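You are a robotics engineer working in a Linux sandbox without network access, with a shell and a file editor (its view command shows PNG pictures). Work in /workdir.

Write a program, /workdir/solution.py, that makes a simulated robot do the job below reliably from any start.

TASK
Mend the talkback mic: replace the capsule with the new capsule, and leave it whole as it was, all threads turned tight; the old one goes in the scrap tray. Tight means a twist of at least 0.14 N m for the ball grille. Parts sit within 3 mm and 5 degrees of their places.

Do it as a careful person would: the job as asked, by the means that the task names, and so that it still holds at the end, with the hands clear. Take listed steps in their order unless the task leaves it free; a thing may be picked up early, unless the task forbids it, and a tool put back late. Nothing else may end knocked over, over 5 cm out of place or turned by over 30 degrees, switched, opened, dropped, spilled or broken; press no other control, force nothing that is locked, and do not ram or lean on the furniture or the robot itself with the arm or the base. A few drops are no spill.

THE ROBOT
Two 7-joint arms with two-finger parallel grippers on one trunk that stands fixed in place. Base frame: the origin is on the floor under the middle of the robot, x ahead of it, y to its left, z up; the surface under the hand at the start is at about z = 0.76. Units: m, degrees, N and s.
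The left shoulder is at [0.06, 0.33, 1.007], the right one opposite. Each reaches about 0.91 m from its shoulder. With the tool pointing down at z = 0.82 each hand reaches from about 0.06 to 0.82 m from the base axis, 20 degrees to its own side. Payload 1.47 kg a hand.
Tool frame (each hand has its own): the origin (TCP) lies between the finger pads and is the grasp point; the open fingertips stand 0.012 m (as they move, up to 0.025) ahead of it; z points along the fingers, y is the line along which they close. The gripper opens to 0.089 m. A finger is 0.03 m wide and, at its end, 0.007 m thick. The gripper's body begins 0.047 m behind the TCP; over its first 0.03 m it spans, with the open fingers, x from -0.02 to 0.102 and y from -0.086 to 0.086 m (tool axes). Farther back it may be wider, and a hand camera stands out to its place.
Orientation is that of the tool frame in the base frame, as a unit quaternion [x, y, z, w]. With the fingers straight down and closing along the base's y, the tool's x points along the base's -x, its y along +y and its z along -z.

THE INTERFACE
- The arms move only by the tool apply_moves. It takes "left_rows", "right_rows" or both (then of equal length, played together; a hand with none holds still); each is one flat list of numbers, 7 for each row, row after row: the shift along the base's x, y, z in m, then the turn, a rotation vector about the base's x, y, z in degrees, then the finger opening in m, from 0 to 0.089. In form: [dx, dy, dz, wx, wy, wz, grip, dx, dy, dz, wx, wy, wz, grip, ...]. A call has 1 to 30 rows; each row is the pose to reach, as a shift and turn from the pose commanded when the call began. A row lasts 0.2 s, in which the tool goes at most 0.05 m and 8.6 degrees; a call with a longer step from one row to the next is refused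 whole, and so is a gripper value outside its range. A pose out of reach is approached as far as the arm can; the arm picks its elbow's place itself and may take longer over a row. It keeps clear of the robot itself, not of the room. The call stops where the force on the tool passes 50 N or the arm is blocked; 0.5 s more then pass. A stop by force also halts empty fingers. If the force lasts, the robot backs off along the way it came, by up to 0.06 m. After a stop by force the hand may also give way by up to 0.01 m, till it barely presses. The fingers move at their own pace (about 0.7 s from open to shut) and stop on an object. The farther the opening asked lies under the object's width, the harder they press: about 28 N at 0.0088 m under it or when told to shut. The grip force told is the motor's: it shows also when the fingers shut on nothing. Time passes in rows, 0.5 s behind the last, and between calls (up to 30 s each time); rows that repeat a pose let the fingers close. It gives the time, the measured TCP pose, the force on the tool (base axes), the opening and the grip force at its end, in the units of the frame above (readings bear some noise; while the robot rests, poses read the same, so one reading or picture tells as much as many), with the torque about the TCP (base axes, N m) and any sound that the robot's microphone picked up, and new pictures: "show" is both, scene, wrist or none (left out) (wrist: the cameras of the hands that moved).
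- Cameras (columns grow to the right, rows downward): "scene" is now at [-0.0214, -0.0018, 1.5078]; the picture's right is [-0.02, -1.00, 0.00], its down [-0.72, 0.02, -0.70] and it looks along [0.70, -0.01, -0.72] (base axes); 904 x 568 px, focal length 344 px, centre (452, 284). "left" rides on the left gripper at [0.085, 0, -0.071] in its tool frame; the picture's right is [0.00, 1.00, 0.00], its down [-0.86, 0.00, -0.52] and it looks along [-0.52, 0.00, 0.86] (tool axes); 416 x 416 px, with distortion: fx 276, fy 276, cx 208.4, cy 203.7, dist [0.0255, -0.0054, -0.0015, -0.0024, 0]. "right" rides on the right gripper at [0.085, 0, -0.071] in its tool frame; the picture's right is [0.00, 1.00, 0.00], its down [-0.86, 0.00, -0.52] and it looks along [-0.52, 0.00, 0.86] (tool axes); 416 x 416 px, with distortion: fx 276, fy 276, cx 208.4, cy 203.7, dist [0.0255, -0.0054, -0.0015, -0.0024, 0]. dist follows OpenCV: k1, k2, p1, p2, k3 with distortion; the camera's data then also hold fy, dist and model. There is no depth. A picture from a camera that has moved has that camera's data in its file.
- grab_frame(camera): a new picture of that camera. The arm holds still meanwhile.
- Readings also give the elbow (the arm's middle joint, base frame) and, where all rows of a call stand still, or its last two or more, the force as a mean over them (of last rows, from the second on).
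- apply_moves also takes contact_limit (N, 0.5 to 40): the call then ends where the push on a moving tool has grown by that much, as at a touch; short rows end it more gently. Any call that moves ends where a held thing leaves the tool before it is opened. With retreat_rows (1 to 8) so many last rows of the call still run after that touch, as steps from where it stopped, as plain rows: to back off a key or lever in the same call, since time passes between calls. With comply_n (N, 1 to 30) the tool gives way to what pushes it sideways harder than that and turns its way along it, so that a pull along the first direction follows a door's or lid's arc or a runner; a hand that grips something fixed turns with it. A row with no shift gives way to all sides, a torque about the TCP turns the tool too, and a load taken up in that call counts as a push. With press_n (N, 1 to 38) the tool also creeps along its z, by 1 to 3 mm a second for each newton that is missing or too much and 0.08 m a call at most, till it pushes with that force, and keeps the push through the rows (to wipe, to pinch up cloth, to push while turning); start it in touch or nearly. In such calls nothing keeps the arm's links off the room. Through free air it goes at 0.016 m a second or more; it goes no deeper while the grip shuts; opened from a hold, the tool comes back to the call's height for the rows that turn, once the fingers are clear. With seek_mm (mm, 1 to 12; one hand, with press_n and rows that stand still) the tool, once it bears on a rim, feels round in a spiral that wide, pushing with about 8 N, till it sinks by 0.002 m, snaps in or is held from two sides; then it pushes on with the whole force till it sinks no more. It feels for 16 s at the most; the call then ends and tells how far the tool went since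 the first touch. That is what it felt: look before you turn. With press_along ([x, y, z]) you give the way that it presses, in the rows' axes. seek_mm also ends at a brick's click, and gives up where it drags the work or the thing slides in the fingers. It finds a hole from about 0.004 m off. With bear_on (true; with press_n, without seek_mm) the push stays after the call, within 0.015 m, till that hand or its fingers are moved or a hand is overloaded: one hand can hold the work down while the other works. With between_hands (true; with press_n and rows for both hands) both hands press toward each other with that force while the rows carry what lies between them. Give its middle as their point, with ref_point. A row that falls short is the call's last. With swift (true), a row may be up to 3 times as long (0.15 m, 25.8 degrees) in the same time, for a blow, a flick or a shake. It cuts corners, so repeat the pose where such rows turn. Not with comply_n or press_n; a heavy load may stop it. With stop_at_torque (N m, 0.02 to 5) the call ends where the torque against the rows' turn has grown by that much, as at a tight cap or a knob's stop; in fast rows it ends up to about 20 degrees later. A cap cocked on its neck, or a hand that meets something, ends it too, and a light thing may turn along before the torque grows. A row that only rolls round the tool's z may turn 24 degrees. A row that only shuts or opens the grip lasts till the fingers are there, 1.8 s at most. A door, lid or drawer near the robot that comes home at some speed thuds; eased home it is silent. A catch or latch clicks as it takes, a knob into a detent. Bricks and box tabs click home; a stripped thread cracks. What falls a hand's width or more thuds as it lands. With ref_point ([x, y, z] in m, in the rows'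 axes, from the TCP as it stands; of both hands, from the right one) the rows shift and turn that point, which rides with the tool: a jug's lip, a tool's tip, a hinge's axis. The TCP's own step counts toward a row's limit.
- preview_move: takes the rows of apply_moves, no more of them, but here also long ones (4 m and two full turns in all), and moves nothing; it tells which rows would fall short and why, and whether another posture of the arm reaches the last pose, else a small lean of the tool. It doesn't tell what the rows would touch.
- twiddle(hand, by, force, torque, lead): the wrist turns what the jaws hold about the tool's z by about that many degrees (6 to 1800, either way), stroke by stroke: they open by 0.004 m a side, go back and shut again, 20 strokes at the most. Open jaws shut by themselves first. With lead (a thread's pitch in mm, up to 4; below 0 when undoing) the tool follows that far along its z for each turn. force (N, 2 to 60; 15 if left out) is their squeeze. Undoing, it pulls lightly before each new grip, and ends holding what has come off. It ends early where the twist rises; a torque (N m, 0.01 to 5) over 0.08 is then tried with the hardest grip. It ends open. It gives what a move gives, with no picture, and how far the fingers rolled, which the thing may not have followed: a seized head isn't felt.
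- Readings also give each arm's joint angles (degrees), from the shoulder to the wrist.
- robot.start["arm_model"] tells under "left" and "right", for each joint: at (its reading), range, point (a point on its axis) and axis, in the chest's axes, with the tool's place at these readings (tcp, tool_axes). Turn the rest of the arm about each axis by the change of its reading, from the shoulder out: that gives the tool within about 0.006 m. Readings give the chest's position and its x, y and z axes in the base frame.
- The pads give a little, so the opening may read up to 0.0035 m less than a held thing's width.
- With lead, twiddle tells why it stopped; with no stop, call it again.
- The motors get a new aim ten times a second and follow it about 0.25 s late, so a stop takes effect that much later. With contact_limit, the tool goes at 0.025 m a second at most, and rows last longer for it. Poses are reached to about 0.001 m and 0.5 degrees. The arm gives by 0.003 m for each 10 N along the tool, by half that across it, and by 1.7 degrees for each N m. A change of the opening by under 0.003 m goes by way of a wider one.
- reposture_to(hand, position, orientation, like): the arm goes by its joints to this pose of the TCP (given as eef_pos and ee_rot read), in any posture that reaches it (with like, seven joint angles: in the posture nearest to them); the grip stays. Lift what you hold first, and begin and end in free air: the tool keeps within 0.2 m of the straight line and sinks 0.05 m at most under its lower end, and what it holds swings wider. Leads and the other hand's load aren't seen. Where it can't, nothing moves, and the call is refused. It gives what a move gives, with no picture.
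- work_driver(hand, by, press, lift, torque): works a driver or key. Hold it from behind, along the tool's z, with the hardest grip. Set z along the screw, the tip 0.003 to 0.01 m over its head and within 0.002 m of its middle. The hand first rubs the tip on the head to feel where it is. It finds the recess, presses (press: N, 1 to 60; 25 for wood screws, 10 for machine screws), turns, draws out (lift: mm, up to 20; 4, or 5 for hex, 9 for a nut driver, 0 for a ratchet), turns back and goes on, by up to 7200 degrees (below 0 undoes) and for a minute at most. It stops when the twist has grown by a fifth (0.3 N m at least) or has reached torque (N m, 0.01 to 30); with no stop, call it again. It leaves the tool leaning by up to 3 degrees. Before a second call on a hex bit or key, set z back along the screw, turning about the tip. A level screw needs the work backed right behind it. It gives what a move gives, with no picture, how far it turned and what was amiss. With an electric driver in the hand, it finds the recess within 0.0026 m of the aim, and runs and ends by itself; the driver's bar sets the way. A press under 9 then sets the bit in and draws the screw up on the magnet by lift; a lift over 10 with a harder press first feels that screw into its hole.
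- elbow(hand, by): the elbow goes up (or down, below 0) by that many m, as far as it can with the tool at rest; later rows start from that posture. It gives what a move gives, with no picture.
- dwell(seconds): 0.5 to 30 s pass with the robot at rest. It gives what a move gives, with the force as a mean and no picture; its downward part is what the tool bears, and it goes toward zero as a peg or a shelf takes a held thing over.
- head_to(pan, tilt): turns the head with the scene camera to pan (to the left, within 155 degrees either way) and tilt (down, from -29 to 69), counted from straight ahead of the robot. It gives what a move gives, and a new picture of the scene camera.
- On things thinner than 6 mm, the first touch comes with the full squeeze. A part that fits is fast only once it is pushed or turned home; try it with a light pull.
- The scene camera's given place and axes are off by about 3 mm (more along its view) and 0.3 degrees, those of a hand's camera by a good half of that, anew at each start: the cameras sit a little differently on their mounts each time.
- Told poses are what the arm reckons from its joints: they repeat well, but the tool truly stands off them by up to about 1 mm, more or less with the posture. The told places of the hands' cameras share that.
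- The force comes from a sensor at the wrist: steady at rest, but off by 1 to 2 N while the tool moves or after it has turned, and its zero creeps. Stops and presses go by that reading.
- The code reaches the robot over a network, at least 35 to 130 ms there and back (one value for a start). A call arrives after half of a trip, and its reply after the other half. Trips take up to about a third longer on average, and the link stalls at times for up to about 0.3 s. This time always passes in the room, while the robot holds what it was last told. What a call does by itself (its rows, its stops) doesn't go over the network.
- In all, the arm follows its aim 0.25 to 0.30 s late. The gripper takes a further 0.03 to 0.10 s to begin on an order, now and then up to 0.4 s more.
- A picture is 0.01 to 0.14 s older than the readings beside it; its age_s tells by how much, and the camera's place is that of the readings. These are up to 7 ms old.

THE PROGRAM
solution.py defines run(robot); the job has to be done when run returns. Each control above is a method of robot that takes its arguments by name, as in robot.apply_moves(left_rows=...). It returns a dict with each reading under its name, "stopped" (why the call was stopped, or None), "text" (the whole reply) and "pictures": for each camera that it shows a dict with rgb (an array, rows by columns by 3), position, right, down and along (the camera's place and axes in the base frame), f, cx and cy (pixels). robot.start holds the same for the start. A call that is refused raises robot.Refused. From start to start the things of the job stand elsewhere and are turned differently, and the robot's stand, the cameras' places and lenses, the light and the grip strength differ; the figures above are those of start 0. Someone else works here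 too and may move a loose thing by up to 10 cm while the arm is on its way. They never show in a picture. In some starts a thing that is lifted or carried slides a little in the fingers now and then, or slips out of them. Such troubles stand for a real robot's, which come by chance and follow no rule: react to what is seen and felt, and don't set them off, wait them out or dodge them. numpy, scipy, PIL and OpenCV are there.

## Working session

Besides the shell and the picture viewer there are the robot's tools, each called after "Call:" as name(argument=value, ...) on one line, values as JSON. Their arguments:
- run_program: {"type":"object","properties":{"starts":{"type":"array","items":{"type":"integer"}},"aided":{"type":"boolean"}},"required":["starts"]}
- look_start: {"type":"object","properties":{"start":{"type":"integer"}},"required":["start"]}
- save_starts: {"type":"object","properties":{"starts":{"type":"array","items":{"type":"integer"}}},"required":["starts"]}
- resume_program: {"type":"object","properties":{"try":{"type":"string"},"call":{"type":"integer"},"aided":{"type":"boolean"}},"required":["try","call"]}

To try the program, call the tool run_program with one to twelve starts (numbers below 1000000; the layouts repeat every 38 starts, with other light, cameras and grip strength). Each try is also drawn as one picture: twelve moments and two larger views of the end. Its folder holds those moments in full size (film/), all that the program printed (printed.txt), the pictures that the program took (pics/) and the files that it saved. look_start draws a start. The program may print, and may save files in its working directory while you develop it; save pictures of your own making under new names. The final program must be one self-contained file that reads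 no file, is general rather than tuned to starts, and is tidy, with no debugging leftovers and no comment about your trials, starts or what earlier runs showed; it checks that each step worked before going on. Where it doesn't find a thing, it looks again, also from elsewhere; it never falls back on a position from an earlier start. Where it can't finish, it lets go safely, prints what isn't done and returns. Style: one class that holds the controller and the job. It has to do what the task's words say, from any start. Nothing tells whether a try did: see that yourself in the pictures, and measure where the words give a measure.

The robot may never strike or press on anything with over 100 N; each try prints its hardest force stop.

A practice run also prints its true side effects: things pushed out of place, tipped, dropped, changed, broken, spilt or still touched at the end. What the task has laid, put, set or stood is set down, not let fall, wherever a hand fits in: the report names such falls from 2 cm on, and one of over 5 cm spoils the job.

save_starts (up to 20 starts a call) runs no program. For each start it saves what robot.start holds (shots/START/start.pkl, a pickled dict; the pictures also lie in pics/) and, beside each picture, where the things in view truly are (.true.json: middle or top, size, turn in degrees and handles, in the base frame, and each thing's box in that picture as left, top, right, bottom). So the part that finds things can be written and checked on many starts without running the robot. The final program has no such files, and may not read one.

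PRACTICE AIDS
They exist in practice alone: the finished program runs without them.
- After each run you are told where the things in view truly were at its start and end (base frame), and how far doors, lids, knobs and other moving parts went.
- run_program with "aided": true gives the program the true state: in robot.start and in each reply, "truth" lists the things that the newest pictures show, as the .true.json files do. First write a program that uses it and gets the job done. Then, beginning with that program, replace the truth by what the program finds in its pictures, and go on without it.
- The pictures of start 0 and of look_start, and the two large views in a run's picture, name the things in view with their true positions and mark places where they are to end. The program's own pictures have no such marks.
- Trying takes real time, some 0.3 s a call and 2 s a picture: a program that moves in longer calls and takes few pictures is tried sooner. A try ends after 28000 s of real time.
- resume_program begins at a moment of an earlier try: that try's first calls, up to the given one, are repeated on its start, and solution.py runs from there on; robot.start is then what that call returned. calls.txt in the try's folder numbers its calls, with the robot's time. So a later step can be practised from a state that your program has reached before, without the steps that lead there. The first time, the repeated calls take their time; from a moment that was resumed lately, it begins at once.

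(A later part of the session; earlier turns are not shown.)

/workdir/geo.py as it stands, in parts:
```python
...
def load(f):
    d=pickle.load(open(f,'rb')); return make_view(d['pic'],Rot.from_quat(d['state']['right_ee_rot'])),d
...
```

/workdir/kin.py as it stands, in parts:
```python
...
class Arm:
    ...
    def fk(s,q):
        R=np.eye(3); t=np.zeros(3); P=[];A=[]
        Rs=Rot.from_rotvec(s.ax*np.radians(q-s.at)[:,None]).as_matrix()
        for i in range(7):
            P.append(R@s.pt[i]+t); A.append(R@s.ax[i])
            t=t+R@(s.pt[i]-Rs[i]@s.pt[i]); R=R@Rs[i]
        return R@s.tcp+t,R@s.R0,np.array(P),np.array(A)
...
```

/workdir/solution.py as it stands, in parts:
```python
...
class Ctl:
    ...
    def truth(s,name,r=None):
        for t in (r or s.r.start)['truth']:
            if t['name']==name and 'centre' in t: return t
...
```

```bash
cd /workdir && cat vis0.py && cat geo.py && cat show.py && cat tab.py
```

```text
import numpy as np, cv2
from scipy.spatial.transform import Rotation as Rot
UP=np.array([0.,0.,1.])
def unit(v): return v/np.linalg.norm(v,axis=-1,keepdims=True)
def make_view(p,tool):
    v=dict(p); v['axes0']=np.array([p['right'],p['down'],p['along']]); v['eye0']=np.array(p['position']); v['tool']=tool
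    v['dist']=np.array(p.get('dist',np.zeros(5)),float); v['fy']=p.get('fy',p['f'])
    rgb=cv2.GaussianBlur(p['rgb'].astype(np.float32),(0,0),0.6)
    r,g,b=rgb.transpose(2,0,1)+1
    w=(r>50)&(g/r>0.55)&(g/r<0.92)&(b/r<0.6)&(r<250)
    wood=np.median(rgb[w],axis=0); n=rgb/wood; v['n']=n
    v['feat']=np.dstack([n[...,0]*0.6,(n[...,1]-n[...,0])*2,(n[...,2]-n[...,0])*0.7])
    mount(v,np.zeros(6)); return v
def mount(v,m):
    v['eye']=v['eye0']+v['tool'].apply(m[:3]); v['axes']=Rot.from_rotvec(v['tool'].apply(m[3:])).apply(v['axes0'])
def project(v,X):
    d=(np.asarray(X)-v['eye'])@v['axes'].T; x=d[...,0]/d[...,2]; y=d[...,1]/d[...,2]
    k1,k2,p1,p2,k3=v['dist']; r=x*x+y*y; g=1+r*(k1+r*(k2+r*k3))
    x,y=x*g+2*p1*x*y+p2*(r+2*x*x), y*g+p1*(r+2*y*y)+2*p2*x*y
    return np.stack([v['cx']+v['f']*x,v['cy']+v['fy']*y],-1)
def sample(im,uv):
    uv=uv.astype(np.float32); s=uv.shape[:-1]; uv=uv.reshape(len(uv),-1,2)
    return cv2.remap(im,uv[...,0],uv[...,1],cv2.INTER_LINEAR,borderMode=cv2.BORDER_REPLICATE).reshape(s+im.shape[2:])
def frame(a):
    e=unit(np.cross(a,[1,0,0] if abs(a[0])<0.9 else [0,1,0])); return np.array([e,np.cross(a,e),a])
def cast(prof,o,d):
    """o,d local. returns distance, segment"""
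    r0,h0=prof[:-1].T; r1,h1=prof[1:].T; dh=np.where(abs(h1-h0)<1e-6,1e-6,h1-h0); k=(r1-r0)/dh
    dz=d[:,2:]; rr=r0+k*(o[2]-h0); A=(d[:,:2]**2).sum(1)[:,None]-(k*dz)**2; B=(d[:,:2]@o[:2])[:,None]-rr*k*dz; C=o[:2]@o[:2]-rr**2
    with np.errstate(all='ignore'):
        s=np.sqrt(B*B-A*C); t=np.stack([(-B-s)/A,(-B+s)/A]); f=(o[2]+t*dz-h0)/dh
        t=np.where((f>=0)&(f<=1)&(t>0),t,np.inf).min(0)
    return t.min(1),t.argmin(1)
def contour(prof,marks,o,step=0.002):
    """returns rows (vertex index + fraction, angle), local tangents"""
    d=np.diff(prof,axis=0); n=unit(np.c_[d[:,1],-d[:,0]]); rho=np.hypot(*o[:2]); phi=np.arctan2(o[1],o[0])
    lim=(n[:,0]*prof[:-1,0]+n[:,1]*(prof[:-1,1]-o[2]))
    out=[]
    for i in range(1,len(prof)-1):
        t=np.linspace(-np.pi,np.pi,max(8,int(2*np.pi*prof[i,0]/step)),endpoint=False)
        a,b=(n[j,0]*rho*np.cos(t)>lim[j] for j in(i-1,i))
        t=t[(a!=b)|(a&b&(i in marks))]
        out+=[(i,phi+x,0) for x in t]
    for j in range(len(d)):
        if abs(lim[j])<abs(n[j,0])*rho:
            m=max(1,round(np.linalg.norm(d[j])/step)); t=np.arccos(lim[j]/(n[j,0]*rho))
            out+=[(j+(q+.5)/m,phi+s*t,1) for q in range(m) for s in(-1,1)]
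    out=np.array(out); P=points(prof,out)
    T=points(prof,out+np.where(out[:,2:]>0,[0.01,0,0],[0,0.01,0]))
    dist=np.linalg.norm(P-o,axis=1); vis=cast(prof,o,(P-o)/dist[:,None])[0]>dist-0.002
    return out[vis],T[vis]
def points(prof,c):
    i=np.arange(len(prof)); r=np.interp(c[:,0],i,prof[:,0]); h=np.interp(c[:,0],i,prof[:,1])
    return np.c_[r*np.cos(c[:,1]),r*np.sin(c[:,1]),h]
def edges(v,uv,nrm,reach):
    s=np.arange(-reach-1,reach+1.01,0.5); prof=sample(v['feat'],uv[:,None]+s[:,None]*nrm[:,None])
    g=np.linalg.norm(prof[:,2:]-prof[:,:-2],axis=2); s=s[1:-1]
    w=g*np.exp(-0.5*(s/reach)**2); k=np.clip(w.argmax(1),1,len(s)-2); i=np.arange(len(k))
    a,b,c=g[i,k-1],g[i,k],g[i,k+1]; ok=(b>=a)&(b>=c)
    return s[k]+0.25*(a-c)/np.minimum(a-2*b+c,-1e-6)*ok,b*ok
from vis0 import *
import pickle,glob,json
from scipy.optimize import least_squares
def load(f):
    d=pickle.load(open(f,'rb')); return make_view(d['pic'],Rot.from_quat(d['state']['right_ee_rot'])),d
def arc(R,h0,a0,a1,n): return [(R*np.cos(a),h0+R*np.sin(a)) for a in np.radians(np.linspace(a0,a1,n))]
P0=dict(rb=0.051,hb=0.008,rb2=0.049,hb2=0.011,rp=0.009,hp=0.022,hp2=0.035,rbody=0.0185,hbody=0.055,rtop=0.0205,hring=0.083,hring2=0.0875,rn=0.0172,rh=0.0066,
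  rs=0.006,hs=-0.0065,rc=0.013,hk=0.0,ct=0.0155,rg=0.011,rcol=0.02,hcol=-0.015,rin=0.0175,rlow=0.0245,bl=-0.005,bu=0.004,rband=0.0262,R=0.0255,hR=0.0005)
def shapes(p):
    p=type('P',(),p)
    base=[(0,0),(p.rb,0),(p.rb,p.hb),(p.rb2,p.hb2),(p.rp,p.hp),(p.rp,p.hp2),(p.rbody,p.hbody),(p.rtop,p.hring),(p.rtop,p.hring2)]
    neck=[(p.rn,p.hring2),(p.rn,0.096),(p.rh,0.096),(p.rh,0.087),(0,0.087)]
    cap=[(0,-0.0155),(p.rs,-0.0155),(p.rs,p.hs),(p.rc,p.hs),(p.rc,p.hk),(p.rc,p.ct-0.001),(p.rc-0.001,p.ct),(p.rg,p.ct),(0,p.ct)]
    gr=[(0,0.02),(p.rin,0.),(p.rin,-0.026),(p.rcol,-0.026),(p.rcol,p.hcol),(p.rlow,p.bl),(p.rband,p.bl),(p.rband,p.bu)]+arc(p.R,p.hR,9,90,9)
    return {'open':(np.array(base+neck),{7,10,11}),'cap':(np.array(cap),{4,7}),'gr':(np.array(gr),{2,4,7}),
      'old':(np.array(base+neck[:2]+[(r,h+0.1025) for r,h in cap[3:]]),{7,12}),
      'mic':(np.array(base[:-1]+[(r,h+0.114) for r,h in gr[4:]]),{7,8,11})}
M=[0.635,-0.18,0.76]
OBS=[('004/a','mic','m',UP),('004/b','mic','m',UP),('004/c','mic','m',UP),('004/d','mic','m',UP),('005/b','mic','m',UP),('007/a','mic','m',UP),('008/e','old','m2',UP),('008/f','old','m2',UP),('009/d','open','m2',UP),
 ('004/e','cap','c',UP),('004/f','cap','c',UP),('004/a','cap','c',UP),('008/e','cap','c',UP),('008/c','gr','g',UP),('008/d','gr','g',UP),('015/a','gr','g',UP),('015/b','gr','g',UP),('015/e','gr','u',-UP),('015/f','gr','u',-UP)]
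V={o[0]:load('runs/%s_start8/%s.pkl'%tuple(o[0].split('/')))[0] for o in OBS}
POS={'m':M,'m2':M,'c':[0.571,-0.319,0.7755],'g':[0.4853,-0.1503,0.786],'u':[0.467,-0.11,0.786]}
names=list(P0); pn=list(POS)
x=np.r_[np.zeros(6),np.zeros(2*len(pn)),np.zeros(len(names))]
def unpack(x):
    return x[:6],{k:np.array(POS[k])+[*x[6+2*i:8+2*i],0] for i,k in enumerate(pn)},{k:P0[k]+x[6+2*len(pn)+i] for i,k in enumerate(names)}
for it,reach in enumerate([10,8,6,4,3,3,2,2,2]):
    m,pos,par=unpack(x); S=shapes(par); data=[]
    for f,s,k,a in OBS:
        v=V[f]; mount(v,m); F=frame(a); prof,marks=S[s]; c,T=contour(prof,marks,F@(v['eye']-pos[k]))
        uv=project(v,pos[k]+points(prof,c)@F); t=unit(project(v,pos[k]+T@F)-uv); n=t[:,::-1]*[1,-1]
        e,g=edges(v,uv,n,reach); ok=(g>0.05)&(uv>3).all(1)&(uv<412).all(1)
        data.append((c[ok],(uv+e[:,None]*n)[ok],n[ok]))
    def res(x):
        m,pos,par=unpack(x); S=shapes(par); out=[]
        for (f,s,k,a),(c,uv,n) in zip(OBS,data):
            v=V[f]; mount(v,m); out.append(((project(v,pos[k]+points(S[s][0],c)@frame(a))-uv)*n).sum(1))
        return np.r_[np.concatenate(out),x[3:6]/0.003*1,x[6+2*len(pn):]/(0.00003 if it<3 else 0.001)]
    x=least_squares(res,x,loss='cauchy' if it>2 else 'soft_l1',f_scale=max(0.5,reach/4),x_scale=0.001,max_nfev=8).x
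    print(it,np.median(abs(res(x))),np.round(x[:6]*1000,2))
m,pos,par=unpack(x); print({k:np.round(v,4) for k,v in pos.items()}); print({k:round(float(v)*1000,1) for k,v in par.items()})
S=shapes(par); T=[]
for f,s,k,a in [OBS[i] for i in (3,4,7,8,10,13,17,9)]:
    v=V[f]; mount(v,m); F=frame(a); prof,marks=S[s]; c,_=contour(prof,marks,F@(v['eye']-pos[k])); uv=project(v,pos[k]+points(prof,c)@F)
    u0=(uv.min(0)+uv.max(0))/2; sc=440/np.ptp(uv,axis=0).max(); A=np.array([[sc,0,240-sc*u0[0]],[0,sc,240-sc*u0[1]]])
    im=cv2.warpAffine(np.clip(v['rgb']*1.3,0,255).astype(np.uint8),A,(480,480),flags=cv2.INTER_CUBIC)[...,::-1].copy()
    for u in uv@A[:,:2].T+A[:,2]: cv2.circle(im,tuple(np.round(u).astype(int)),1,(0,255,0),-1)
    T.append(im)
cv2.imwrite('v/a.png',np.vstack([np.hstack(T[:4]),np.hstack(T[4:])]))
import sys,pickle,cv2,numpy as np
# show.py out scale cols files...
out=sys.argv[1]; sc=float(sys.argv[2]); cols=int(sys.argv[3])
T=[]
for f in sys.argv[4:]:
    im=pickle.load(open(f,'rb'))['pic']['rgb'][...,::-1] if f.endswith('pkl') else cv2.imread(f)
    im=cv2.resize(np.ascontiguousarray(im),None,fx=sc,fy=sc,interpolation=cv2.INTER_CUBIC)
    cv2.putText(im,'/'.join(f.split('/')[-3:]).replace('runs/','').replace('pics/',''),(5,16),0,0.5,(0,255,255),1)
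    T.append(im)
H=max(t.shape[0] for t in T);W=max(t.shape[1] for t in T)
T=[cv2.copyMakeBorder(t,0,H-t.shape[0],0,W-t.shape[1],0) for t in T]
while len(T)%cols: T.append(T[0]*0)
cv2.imwrite(out,np.vstack([np.hstack(T[i:i+cols]) for i in range(0,len(T),cols)]))
import json,pickle
for s in range(38):
    T={}
    for c in ('scene','right','left'):
        for t in json.load(open(f'shots/{s}/pics/000_{c}.true.json'))['things']:
            if 'centre' in t: T[t['name']]=t
    d=pickle.load(open(f'shots/{s}/start.pkl','rb'))
    print('---',s,d['head pan, tilt'],d['left_eef_pos'],d['right_eef_pos'], d['pictures']['scene']['f'],d['pictures']['left']['f'],d['pictures']['right']['f'])
    for n,t in sorted(T.items()):
        print('   ',n,t['centre'],t.get('size'),t.get('yaw'),t.get('tilt'),t.get('foot_top_z'))
```

View /workdir/start0/pics/000_scene.png

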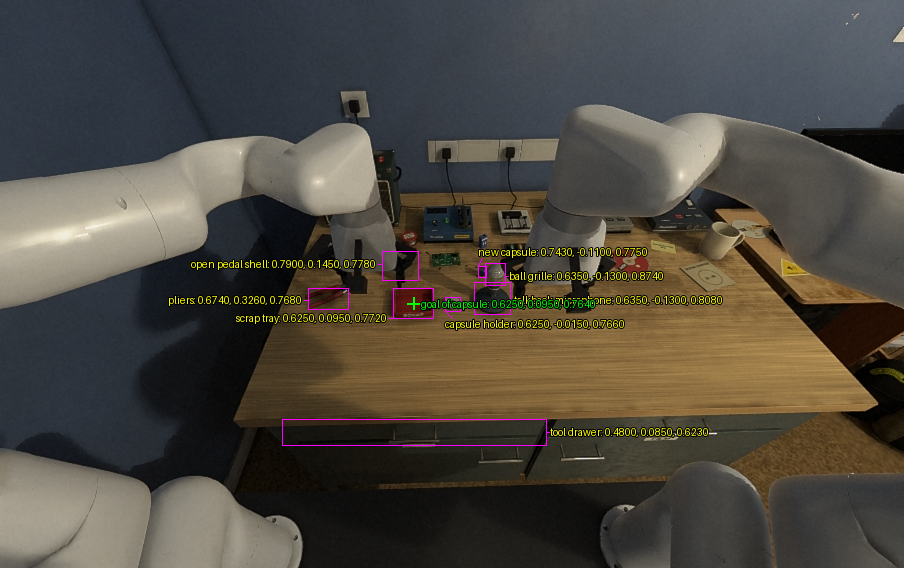

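```bash
cd /workdir && python show.py v/a.png 1.0 4 runs/004_start8/{a,b,c,d,e,f}.pkl runs/008_start8/{c,e}.pkl runs/009_start8/{a,d,e,f}.pkl runs/015_start8/{a,b,e,f}.pkl; cat shots/0/pics/000_scene.true.json | head -c 2500; ls runs/*/
```

```text
{"time_s": 0.0, "things": [{"name": "new capsule", "centre": [0.743, -0.11, 0.775], "size": [0.026, 0.026, 0.031], "yaw": -22.0, "tilt": 0, "foot_top_z": [0.76, 0.791], "box": [478, 266, 486, 277]}, {"name": "ball grille", "centre": [0.635, -0.13, 0.874], "size": [0.053, 0.053, 0.052], "yaw": -90.0, "tilt": 0, "foot_top_z": [0.848, 0.9], "box": [485, 263, 505, 285]}, {"name": "scrap tray", "top": [0.625, 0.095, 0.764], "size": [0.104, 0.084], "yaw": -88.0}, {"name": "scrap tray", "centre": [0.625, 0.095, 0.772], "size": [0.11, 0.09, 0.024], "yaw": -88.0, "tilt": 0, "foot_top_z": [0.76, 0.784], "box": [393, 288, 433, 318]}, {"name": "capsule holder", "centre": [0.625, -0.015, 0.766], "size": [0.044, 0.042, 0.012], "yaw": -90.0, "tilt": 0, "foot_top_z": [0.76, 0.772], "box": [445, 297, 460, 311]}, {"name": "pliers", "centre": [0.674, 0.326, 0.768], "size": [0.173, 0.04, 0.016], "yaw": -62.0, "tilt": 1, "foot_top_z": [0.758, 0.777], "handles": [[0.661, 0.365, 0.767]], "box": [308, 288, 348, 309]}, {"name": "talkback microphone", "centre": [0.635, -0.13, 0.808], "size": [0.102, 0.102, 0.096], "yaw": -90.0, "tilt": 0, "foot_top_z": [0.76, 0.856], "box": [474, 282, 510, 314]}, {"name": "tool drawer", "centre": [0.48, 0.085, 0.623], "handles": [[0.282, 0.085, 0.66]], "moves": "slides", "axis": [-1.0, 0.0, 0.0], "now": 0.0, "shut_open": [0.0, 0.32], "box": [282, 419, 546, 445]}, {"name": "open pedal shell", "centre": [0.79, 0.145, 0.778], "size": [0.066, 0.12, 0.036], "yaw": -114.0, "tilt": 0, "foot_top_z": [0.76, 0.796], "box": [382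, 251, 418, 280]}]}runs/002_start1/:
pics

runs/004_start8/:
a.pkl
b.pkl
c.pkl
calls.txt
d.pkl
e.pkl
f.pkl
film
film.png
pics
printed.txt
solution.py

runs/005_start8/:
a.pkl
b.pkl
c0.pkl
c1.pkl
c2.pkl
c3.pkl
calls.txt
film
film.png
pics
printed.txt
solution.py

runs/006_start8/:
a.pkl
b.pkl
c.pkl
calls.txt
d.pkl
e.pkl
f.pkl
film
film.png
pics
printed.txt
solution.py

runs/007_start8/:
a.pkl
b.pkl
c.pkl
calls.txt
d.pkl
e.pkl
f.pkl
film
film.png
g.pkl
h.pkl
pics
printed.txt
solution.py

runs/008_start8/:
b.pkl
c.pkl
calls.txt
d.pkl
e.pkl
f.pkl
film
film.png
g.pkl
h.pkl
pics
printed.txt
solution.py

runs/009_start8/:
a.pkl
b.pkl
c.pkl
calls.txt
d.pkl
e.pkl
f.pkl
film
film.png
g.pkl
h.pkl
i.pkl
pics
printed.txt
solution.py

runs/010_start7/:
calls.txt
e.pkl
f.pkl
film
film.png
g.pkl
h.pkl
i.pkl
pics
printed.txt
solution.py

runs/011_start8/:
a.pkl
calls.txt
film
film.png
pics
printed.txt
solution.py

runs/012_start8/:
a.pkl
b.pkl
c.pkl
calls.txt
film
film.png
pics
printed.txt
solution.py

runs/013_start8/:
calls.txt
film
film.png
pics
printed.txt
solution.py

runs/014_start3/:
calls.txt
film
film.png
pics
printed.txt
solution.py

runs/015_start8/:
a.pkl
b.pkl
c.pkl
calls.txt
d.pkl
e.pkl
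f.pkl
film
film.png
pics
printed.txt
solution.py
```

View /workdir/v/a.png

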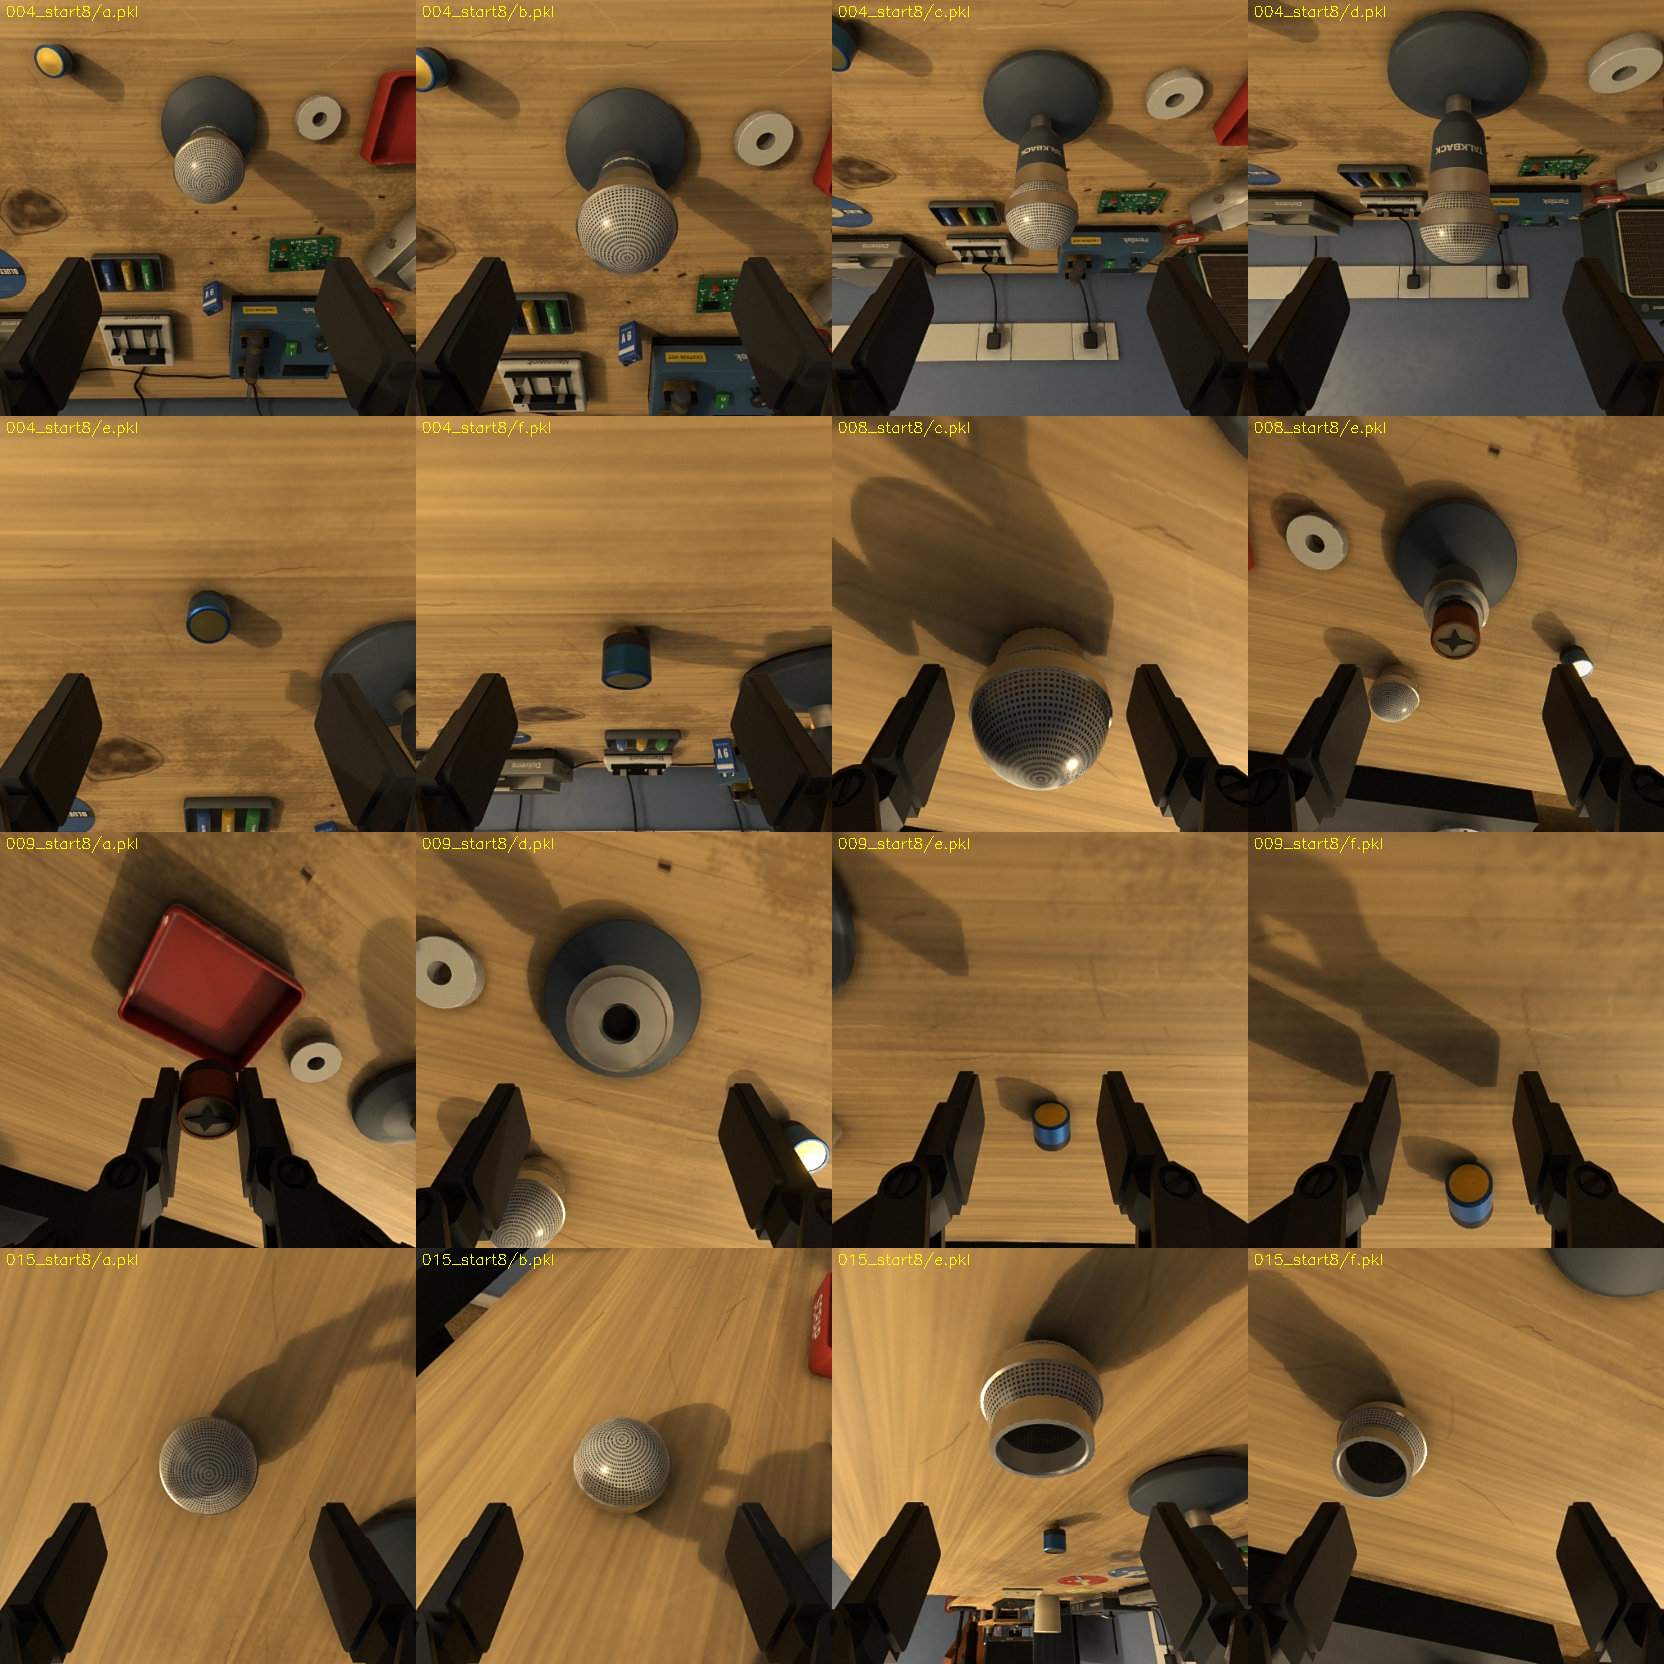

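```bash
cd /workdir && python -c "
import pickle,numpy as np
np.set_printoptions(precision=3,suppress=True,linewidth=150)
d=pickle.load(open('shots/0/start.pkl','rb'))
print(d.keys())
for h in ('left','right'):
    m=d['arm_model'][h]; print(h,m.keys()); print(np.array(m['range']).T)
from kin import *
for h in ('left','right'):
    a=Arm(d['arm_model'][h]); x,R,P,A=a.fk(np.zeros(7)); print(x,R,P,A,sep='\n')
print({k:v for k,v in d['pictures']['right'].items() if k!='rgb'})
print({k:v for k,v in d['pictures']['scene'].items() if k!='rgb'})
"; python tab.py | awk '/^---/{printf "\n%s %s %s ", $2,$3,$4} /talkback/{printf "mic %s %s ", $3,$4} /new capsule/{printf "new %s %s %s", $3,$4,$5}'; cat e11.py; cat runs/012_start8/printed.txt | cut -c1-260 | tail -20
```

```text
dict_keys(['stopped', 'text', 't', 'left_eef_pos', 'left_ee_rot', 'left_wrist_force', 'left_torque', 'left_width', 'left_gripper_force', 'left_joint angles', 'left_elbow', 'right_eef_pos', 'right_ee_rot', 'right_wrist_force', 'right_torque', 'right_width', 'right_gripper_force', 'right_joint angles', 'right_elbow', 'chest position', 'chest axes', 'head pan, tilt', 'pictures', 'arm_model'])
left dict_keys(['at', 'range', 'point', 'axis', 'slides', 'tcp', 'tool_axes'])
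[[-175. -116. -175.   -3. -175.  -95. -175.]
 [ 175.  118.  175.  181.  175.  178.  175.]]
right dict_keys(['at', 'range', 'point', 'axis', 'slides', 'tcp', 'tool_axes'])
[[-175. -116. -175.   -3. -175.  -95. -175.]
 [ 175.  118.  175.  181.  175.  178.  175.]]
[-0.041  0.33   1.889]
[[-1.  0.  0.]
 [-0. -1.  0.]
 [ 0.  0.  1.]]
[[ 0.06   0.33   1.007]
 [ 0.06   0.33   1.007]
 [ 0.06   0.33   1.3  ]
 [ 0.113  0.33   1.3  ]
 [ 0.035  0.33   1.642]
 [ 0.035  0.33   1.642]
 [-0.041  0.33   1.74 ]]
[[ 0.  0. -1.]
 [ 0.  1.  0.]
 [-0. -0. -1.]
 [-0.  1. -0.]
 [-0. -0. -1.]
 [-0.  1. -0.]
 [-0. -0. -1.]]
[-0.041 -0.33   1.889]
[[-1.  0.  0.]
 [-0. -1. -0.]
 [ 0. -0.  1.]]
[[ 0.06  -0.33   1.007]
 [ 0.06  -0.33   1.007]
 [ 0.06  -0.33   1.3  ]
 [ 0.112 -0.33   1.3  ]
 [ 0.035 -0.33   1.643]
 [ 0.035 -0.33   1.643]
 [-0.041 -0.33   1.739]]
[[ 0.  0.  1.]
 [-0.  1.  0.]
 [ 0. -0.  1.]
 [-0.  1.  0.]
 [-0. -0.  1.]
 [-0.  1.  0.]
 [ 0. -0.  1.]]
{'position': array([ 0.27 , -0.168,  1.169]), 'right': array([-0.001,  1.   , -0.001]), 'down': array([0.855, 0.001, 0.518]), 'along': array([ 0.518, -0.001, -0.855]), 'f': 276.0, 'cx': 208.4, 'cy': 203.7, 'fy': 276.0, 'dist': array([ 0.025, -0.005, -0.002, -0.002,  0.   ]), 'model': 'radial', 'age_s': 0.042}
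{'position': array([-0.021, -0.002,  1.508]), 'right': array([-0.021, -1.   ,  0.   ]), 'down': array([-0.718,  0.015, -0.696]), 'along': array([ 0.696, -0.015, -0.718]), 'f': 343.6, 'cx': 452.0, 'cy': 284.0, 'age_s': 0.027}

0 [-1.2, 45.9] new [0.743, -0.11, 0.775]mic [0.635, -0.13, 
1 [8.0, 48.5] new [0.602, 0.083, 0.778]mic [0.585, -0.03, 
2 [-7.2, 44.7] new [0.77, -0.01, 0.775]mic [0.685, -0.18, 
3 [-3.1, 49.5] new [0.696, -0.123, 0.775]mic [0.585, -0.08, 
4 [6.5, 46.8] new [0.69, 0.026, 0.775]mic [0.635, -0.08, 
5 [-7.1, 48.2] new [0.761, -0.113, 0.775]mic [0.635, -0.13, 
6 [13.2, 49.3] new [0.698, 0.065, 0.775]mic [0.585, -0.03, 
7 [-3.1, 46.6] new [0.551, -0.058, 0.775]mic [0.635, -0.13, 
8 [-4.3, 48.9] new [0.571, -0.319, 0.775]mic [0.635, -0.18, 
9 [9.1, 45.9] new [0.788, 0.086, 0.775]
10 [-7.2, 48.3] new [0.578, -0.115, 0.778]mic [0.585, -0.23, 
11 [-21.4, 33.0] new [0.783, -0.112, 0.775]mic [0.685, -0.23, 
12 [3.9, 45.4] new [0.732, -0.033, 0.775]mic [0.685, -0.13, 
13 [3.9, 47.8] new [0.608, -0.194, 0.775]mic [0.635, -0.08, 
14 [-3.1, 44.8] new [0.616, -0.004, 0.775]mic [0.685, -0.13, 
15 [12.7, 35.7] new [0.677, 0.065, 0.778]
16 [0.8, 49.7] new [0.692, 0.115, 0.775]mic [0.585, -0.03, 
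17 [8.0, 50.9] new [0.579, -0.178, 0.775]mic [0.635, -0.08, 
18 [11.3, 47.1] new [0.676, 0.072, 0.778]
19 [-3.7, 46.6] new [0.698, -0.037, 0.775]mic [0.635, -0.13, 
20 [4.1, 48.7] new [0.684, -0.137, 0.775]mic [0.585, -0.13, 
21 [-10.3, 34.5] new [0.649, -0.15, 0.775]
22 [-3.1, 49.5] new [0.504, -0.051, 0.775]mic [0.585, -0.18, 
23 [-11.0, 47.1] new [0.669, -0.278, 0.775]mic [0.635, -0.18, 
24 [-6.7, 47.0] new [0.567, -0.056, 0.775]mic [0.635, -0.18, 
25 [-2.0, 47.6] new [0.553, -0.13, 0.775]mic [0.635, -0.18, 
26 [-1.5, 44.8] new [0.783, 0.028, 0.775]mic [0.685, -0.13, 
27 [20.2, 33.0] new [0.858, -0.095, 0.775]mic [0.685, -0.13, 
28 [2.0, 47.5] new [0.691, -0.069, 0.775]mic [0.635, -0.18, 
29 [-2.7, 45.3] new [0.602, -0.196, 0.775]mic [0.685, -0.13, 
30 [-2.7, 44.9] new [0.609, -0.079, 0.775]mic [0.685, -0.18, 
31 [-3.8, 39.3] new [0.76, 0.001, 0.775]mic [0.635, -0.03, 
32 [0.4, 46.5] new [0.717, 0.013, 0.775]mic [0.635, -0.13, 
33 [0.5, 48.4] new [0.657, 0.021, 0.775]mic [0.585, -0.08, 
34 [0.9, 44.3] new [0.756, 0.017, 0.775]
35 [-5.7, 43.1] new [0.768, -0.261, 0.775]
36 [-6.3, 49.0] new [0.5, -0.105, 0.775]mic [0.585, -0.23, 
37 [-2.1, 44.3] new [0.668, -0.077, 0.775]mic [0.735, -0.18, def run(robot):
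    c=Ctl(robot); R='right'
    g=np.array([0.4853,-0.150,0.786]); az=azim(g)
    def tr(tag):
        r=robot.grab_frame(camera=R)
        print(tag,[(t['name'],t['centre'],t['yaw'],t['tilt'],t['foot_top_z']) for t in r['truth'] if t['name'] in ('ball grille',)])
        return np.array(c.truth('ball grille',r)['centre'])
    g=tr('start')
    # side pictures of the upright grille
    c.go(R,g=0.085,tag='')
    c.go(R,g+[0,0,0.09],orient(az+90,0,0),tag='')
    c.go(R,g+[0,0,0.09],orient(az+90,25,0),tag='')
    O=orient(az+90,25,0); z=O.apply([0,0,1]); g=tr('a')
    c.go(R,g-z*0.06,O,tag='');g=tr('a'); c.go(R,g-z*0.06,O,tag='');  c.pic(R,'a')
    O=orient(az+90,60,0); z=O.apply([0,0,1])
    c.go(R,g-z*0.06,O); c.pic(R,'b')
    c.go(R,g-z*0.008,step=0.01,contact_limit=5); c.go(R,g=0.); c.pic(R,'c')
    c.rel(R,[0,0,0.03],tag='')
    O=orient(az+90,-25,0); z=O.apply([0,0,1])
    c.go(R,g+[0,0,0.04]-z*0.008,O); c.pic(R,'d')
    c.rel(R,[0,0,-0.05],step=0.003,contact_limit=4); tr('down')
    c.go(R,g=0.085); tr('open')
    c.go(R,c.pos[R]-z*0.06); tr('away'); c.pic(R,'e')
    robot.dwell(seconds=5); tr('later')
    c.go(R,g+[0,0,0.08],orient(az)); c.pic(R,'f')
       talkback microphone [0.635, -0.18, 0.808] -89.0 0 [0.76, 0.856]
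       new capsule [0.571, -0.319, 0.775] 138.0 0 [0.76, 0.791]
       ball grille [0.634, -0.179, 0.919] -14.0 0 [0.893, 0.945]
       capsule [0.635, -0.18, 0.863] -89.0 0 [0.847, 0.878]
       talkback microphone [0.635, -0.18, 0.808] -89.0 0 [0.76, 0.856]
go r t 214.0 p [0.6348, -0.1798, 0.883] F [0.0, -0.3, 0.5] T [0.06, -0.06, -0.01] w 0.0508 g 27.2 J [4, 29, 13, 93, -7, 59, -75] ["stopped in row 25 (right hand): the force on the tool changed by as much as was asked; the commanded pose now lies on the row's l
       new capsule [0.571, -0.319, 0.775] 138.0 0 [0.76, 0.791]
       ball grille [0.634, -0.18, 0.877] -13.0 0 [0.851, 0.903]
       capsule [0.634, -0.18, 0.863] -89.0 0 [0.847, 0.878]
       talkback microphone [0.634, -0.18, 0.808] -89.0 0 [0.76, 0.856]
twiddle r t 256.5 p [0.6349, -0.1783, 0.8832] F [0.19, -0.05, 0.19] T [0.01, 0.05, 0.0] w 0.0757 g 0.1 J [25, 29, -13, 93, 7, 59, 96] ['fingers rolled: 720.0', 'strokes: 5']
       new capsule [0.571, -0.319, 0.775] 138.0 0 [0.76, 0.791]
       ball grille [0.634, -0.18, 0.875] -12.0 0 [0.849, 0.901]
       capsule [0.634, -0.18, 0.863] -89.0 0 [0.847, 0.878]
       talkback microphone [0.634, -0.18, 0.808] -90.0 0 [0.76, 0.856]
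twiddle r t 292.3 p [0.6354, -0.1784, 0.8833] F [0.35, 0.67, 0.42] T [-0.04, 0.08, 0.0] w 0.0748 g 0.0 J [16, 28, -2, 93, 2, 59, 41] ['fingers rolled: 339.0', 'strokes: 4', 'stopped: the twist at the wrist rose to the torque asked for']
       new capsule [0.571, -0.319, 0.775] 138.0 0 [0.76, 0.791]
       ball grille [0.635, -0.179, 0.874] -14.0 0 [0.848, 0.9]
       capsule [0.635, -0.179, 0.863] -95.0 0 [0.847, 0.878]
       talkback microphone [0.635, -0.179, 0.808] -96.0 0 [0.76, 0.856]
```

```bash
mkdir -p /workdir/src && cd /workdir && df -h . | tail -1 && cat > src/00_head.py <<'EOF'
"""Replace the capsule of the talkback mic and screw its ball grille tight again."""

from types import SimpleNamespace

import cv2
import numpy as np
from scipy.optimize import least_squares

UP = np.array([0.0, 0.0, 1.0])
BENCH = 0.76

EOF
cat > src/10_geom.py <<'EOF'

# ---------------------------------------------------------------- geometry

def unit(v):
    return v / np.maximum(np.linalg.norm(v, axis=-1, keepdims=True), 1e-12)


def heading(degrees):
    return np.array([np.cos(np.radians(degrees)), np.sin(np.radians(degrees)), 0.0])


def bearing(v):
    return np.degrees(np.arctan2(v[1], v[0]))


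def wrap(degrees):
    return (degrees + 180) % 360 - 180


def angle(a, b):
    return np.degrees(np.arctan2(np.linalg.norm(np.cross(a, b)), a @ b))


def gap(a, b):
    """Distance between two points as seen from above."""
    return np.hypot(a[0] - b[0], a[1] - b[1])


def at_height(p, z):
    return np.array([p[0], p[1], z])


def turn(rotvec):
    """Rotation matrix of a rotation vector in degrees."""
    return cv2.Rodrigues(np.radians(np.asarray(rotvec, float)))[0]


def turn_of(matrix):
    return np.degrees(cv2.Rodrigues(np.ascontiguousarray(matrix))[0].ravel())


def from_quaternion(q):
    v = np.asarray(q[:3], float)
    return turn(unit(v) * 2 * np.degrees(np.arctan2(np.linalg.norm(v), q[3])))


def swing(a, b):
    """Smallest rotation vector that takes direction a to direction b."""
    return unit(np.cross(a, b)) * angle(a, b)


def frame_round(axis):
    """Axes (as columns) whose third is the given one."""
    first = unit(np.cross(axis, [1, 0, 0] if abs(axis[0]) < 0.9 else [0, 1, 0]))
    return np.column_stack([first, np.cross(axis, first), axis])


def hand_down(yaw, lean=0.0, toward=0.0):
    """Tool axes: fingers down with the camera at yaw, then leaning toward a bearing."""
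    return turn(lean * heading(toward - 90)) @ turn(yaw * UP) @ np.diag([1.0, -1.0, -1.0])


def path_between(start, end, long_way, step, step_angle):
    """Tool poses from start to end, with the roll made the short or the long way round."""
    (p0, r0), (p1, r1) = start, end
    s0, s1 = swing(-UP, r0[:, 2]), swing(-UP, r1[:, 2])
    yaw0, yaw1 = bearing(turn(-s0) @ r0[:, 0]), bearing(turn(-s1) @ r1[:, 0])
    roll = wrap(yaw1 - yaw0)
    if long_way:
        roll -= np.copysign(360, roll)
    count = int(max(np.linalg.norm(p1 - p0) / step,
                    (np.linalg.norm(s1 - s0) + abs(roll)) / step_angle)) + 1
    return [(p0 + k * (p1 - p0), turn(s0 + k * (s1 - s0)) @ hand_down(yaw0 + k * roll))
            for k in np.arange(1, count + 1) / count]


# ---------------------------------------------------------------- the arm

def arm_model(start, hand):
    told = start["arm_model"][hand]
    chest, axes = np.array(start["chest position"]), np.array(start["chest axes"])
    return SimpleNamespace(at=np.array(told["at"]), limits=np.array(told["range"]).T,
                           points=chest + np.array(told["point"]) @ axes,
                           axes=unit(np.array(told["axis"]) @ axes),
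                           tcp=chest + np.array(told["tcp"]) @ axes,
                           tool=turn(turn_of((np.array(told["tool_axes"]) @ axes).T)))


def forward(arm, joints):
    """Tool place, tool axes and Jacobian at these joint angles."""
    r, t, points, axes = np.eye(3), np.zeros(3), [], []
    for point, axis, change in zip(arm.points, arm.axes, joints - arm.at):
        points.append(r @ point + t)
        axes.append(r @ axis)
        r = r @ turn(axis * change)
        t = points[-1] - r @ point
    tcp, axes = r @ arm.tcp + t, np.array(axes)
    return tcp, r @ arm.tool, np.vstack([np.cross(axes, tcp - points).T, 0.3 * axes.T])


def follow(arm, joints, poses):
    """Joint angles after the tool has followed these poses, or None where the arm can't."""
    for p, r in poses:
        before = joints
        for _ in range(8):
            tcp, tool, jacobian = forward(arm, joints)
            error = np.r_[p - tcp, 0.3 * np.radians(turn_of(r @ tool.T))]
            if np.linalg.norm(error) < 5e-4:
                break
            joints = joints + np.degrees(
                jacobian.T @ np.linalg.solve(jacobian @ jacobian.T + 2e-4 * np.eye(6), error))
        else:
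            return None
        low, high = np.minimum(arm.limits[0] + 4, before), np.maximum(arm.limits[1] - 4, before)
        if (joints < low).any() or (joints > high).any() or abs(joints - before).max() > 45:
            return None
    return joints


def route(arm, joints, start, end):
    """(long_way, joint angles at the end) of a way that the arm can go, or None."""
    for long_way in (False, True):
        reached = follow(arm, joints, path_between(start, end, long_way, 0.06, 15))
        if reached is not None:
            return long_way, reached
    return None

EOF
cat > src/dev.py <<'EOF'

# ---- development harness
import pickle as _pickle, time as _time
class Spy:
    def __init__(s, robot, quiet=False):
        s.r=robot; s.start=robot.start; s.Refused=robot.Refused; s.log=[]; s.n=0; s.last=robot.start; s.tag=''; s.truth={}; s.lines=[]
        s.note(robot.start)
    def note(s,r):
        for t in r.get('truth',[]) or []:
            if 'centre' in t: s.truth[t['name']]=t
    def __getattr__(s,name):
        f=getattr(s.r,name)
        def call(**kw):
            r=f(**kw); s.n+=1; s.note(r)
            if 'right_eef_pos' in r: s.last=r
            state={k:v for k,v in s.last.items() if k not in('pictures','truth','arm_model')}
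            for c,p in (r.get('pictures') or {}).items():
                q={k:v for k,v in p.items() if k!='rgb'}; q['png']=cv2.imencode('.png',p['rgb'])[1]
                s.log.append(dict(n=s.n,camera=c,pic=q,truth=r.get('truth'),state=state,tag=s.tag))
            if name not in('grab_frame','preview_move'):
                h=kw.get('hand') or ('left' if 'left_rows' in kw and 'right_rows' not in kw else 'right'); l=s.last
                ex=[x[:150] for x in r['text'].split('\n') if not x.startswith(('left','right','chest','head','t:','truth','picture'))]
                k={a:(len(b)//7 if a.endswith('_rows') and not a.startswith('retreat') else b) for a,b in kw.items()}
                s.lines.append(f"#{s.n} {name} {k} t={l['t']} p={l[h+'_eef_pos']} F={l.get(h+'_mean force',l[h+'_wrist_force'])} T={l[h+'_torque']} w={l[h+'_width']} g={l[h+'_gripper_force']} J={[round(x) for x in l[h+'_joint angles']]} {ex or ''}")
            elif name=='grab_frame':
                s.lines.append(f"#{s.n} pic {len(s.log)-1} {kw['camera']} {s.tag} "+' '.join(f"{t['name']}:{t['centre']}/{t['yaw']}/{t['tilt']}" for t in (r.get('truth') or []) if 'centre' in t and t['name'] in('ball grille','talkback microphone','capsule','new capsule')))
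            return r
        return call
    def say(s,*a):
        s.lines.append('   '+' '.join(str(np.round(x,4)) if isinstance(x,(np.ndarray,float)) else str(x) for x in a))
    def close(s):
        _pickle.dump(s.log,open('log.pkl','wb')); open('log.txt','w').write('\n'.join(s.lines)+'\n')
EOF
cat > src/x1.py <<'EOF'
class M:
    def __init__(self, robot):
        self.robot=robot; self.now=robot.start
        self.arms={h:arm_model(robot.start,h) for h in('left','right')}
        self.aim={h:self.tool(h) for h in self.arms}; self.opening={h:0.089 for h in self.arms}
    def tool(self,h): return np.array(self.now[h+'_eef_pos']),from_quaternion(self.now[h+'_ee_rot'])
    def go(self,pose,h='right'):
        way=route(self.arms[h],np.array(self.now[h+'_joint angles']),self.aim[h],pose)
        if way is None: self.robot.say('no route',pose[0]); return False
        poses=path_between(self.aim[h],pose,way[0],0.04,8)+[pose]
        while poses:
            part,poses=poses[:20],poses[20:]
            p0,r0=self.aim[h]
            rows=[float(x) for p,r in part for x in (*(p-p0),*turn_of(r@r0.T),self.opening[h])]
            self.now=self.robot.apply_moves(**{h+'_rows':rows}); self.aim[h]=part[-1]
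        self.robot.say('pred',way[1].round(),'err',np.linalg.norm(self.tool(h)[0]-pose[0]))
        return True
def run(robot):
    robot=Spy(robot)
    try:
        m=M(robot)
        m.go((np.array([0.28,0.40,1.08]),hand_down(7)),'left')
        m.go((np.array([0.30,-0.42,1.08]),hand_down(-15)))
        robot.tag='head'; m.now=robot.head_to(pan=-3,tilt=48)
        mic=np.array(robot.truth['talkback microphone']['centre']); az=bearing(mic-[0.06,-0.33,0])
        def look(p,spin,d,tag):
            az=bearing(p-[0.06,-0.33,0])
            for lean in (0,10,20,30,40):
                r=hand_down(az+spin,lean,az)
                if m.go((p-d*r[:,2],r)): break
            robot.tag=tag; robot.grab_frame(camera='right')
        look(at_height(mic,0.8),0,0.25,'over')
        for s in (-110,0,110): look(at_height(mic,0.874),s,0.085,'mic')
        c=np.array(robot.truth['new capsule']['centre'])
        look(c,90,0.2,'new'); look(c,0,0.17,'new')
        m.opening['right']=0.05
        t=np.array(robot.truth['scrap tray']['centre']); look(t,0,0.17,'tray')
    finally: robot.close()
EOF
cat src/00_head.py src/10_geom.py src/dev.py src/x1.py > solution.py
```

```text
/dev/vda        252G  1.6G   80G   2% /
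```

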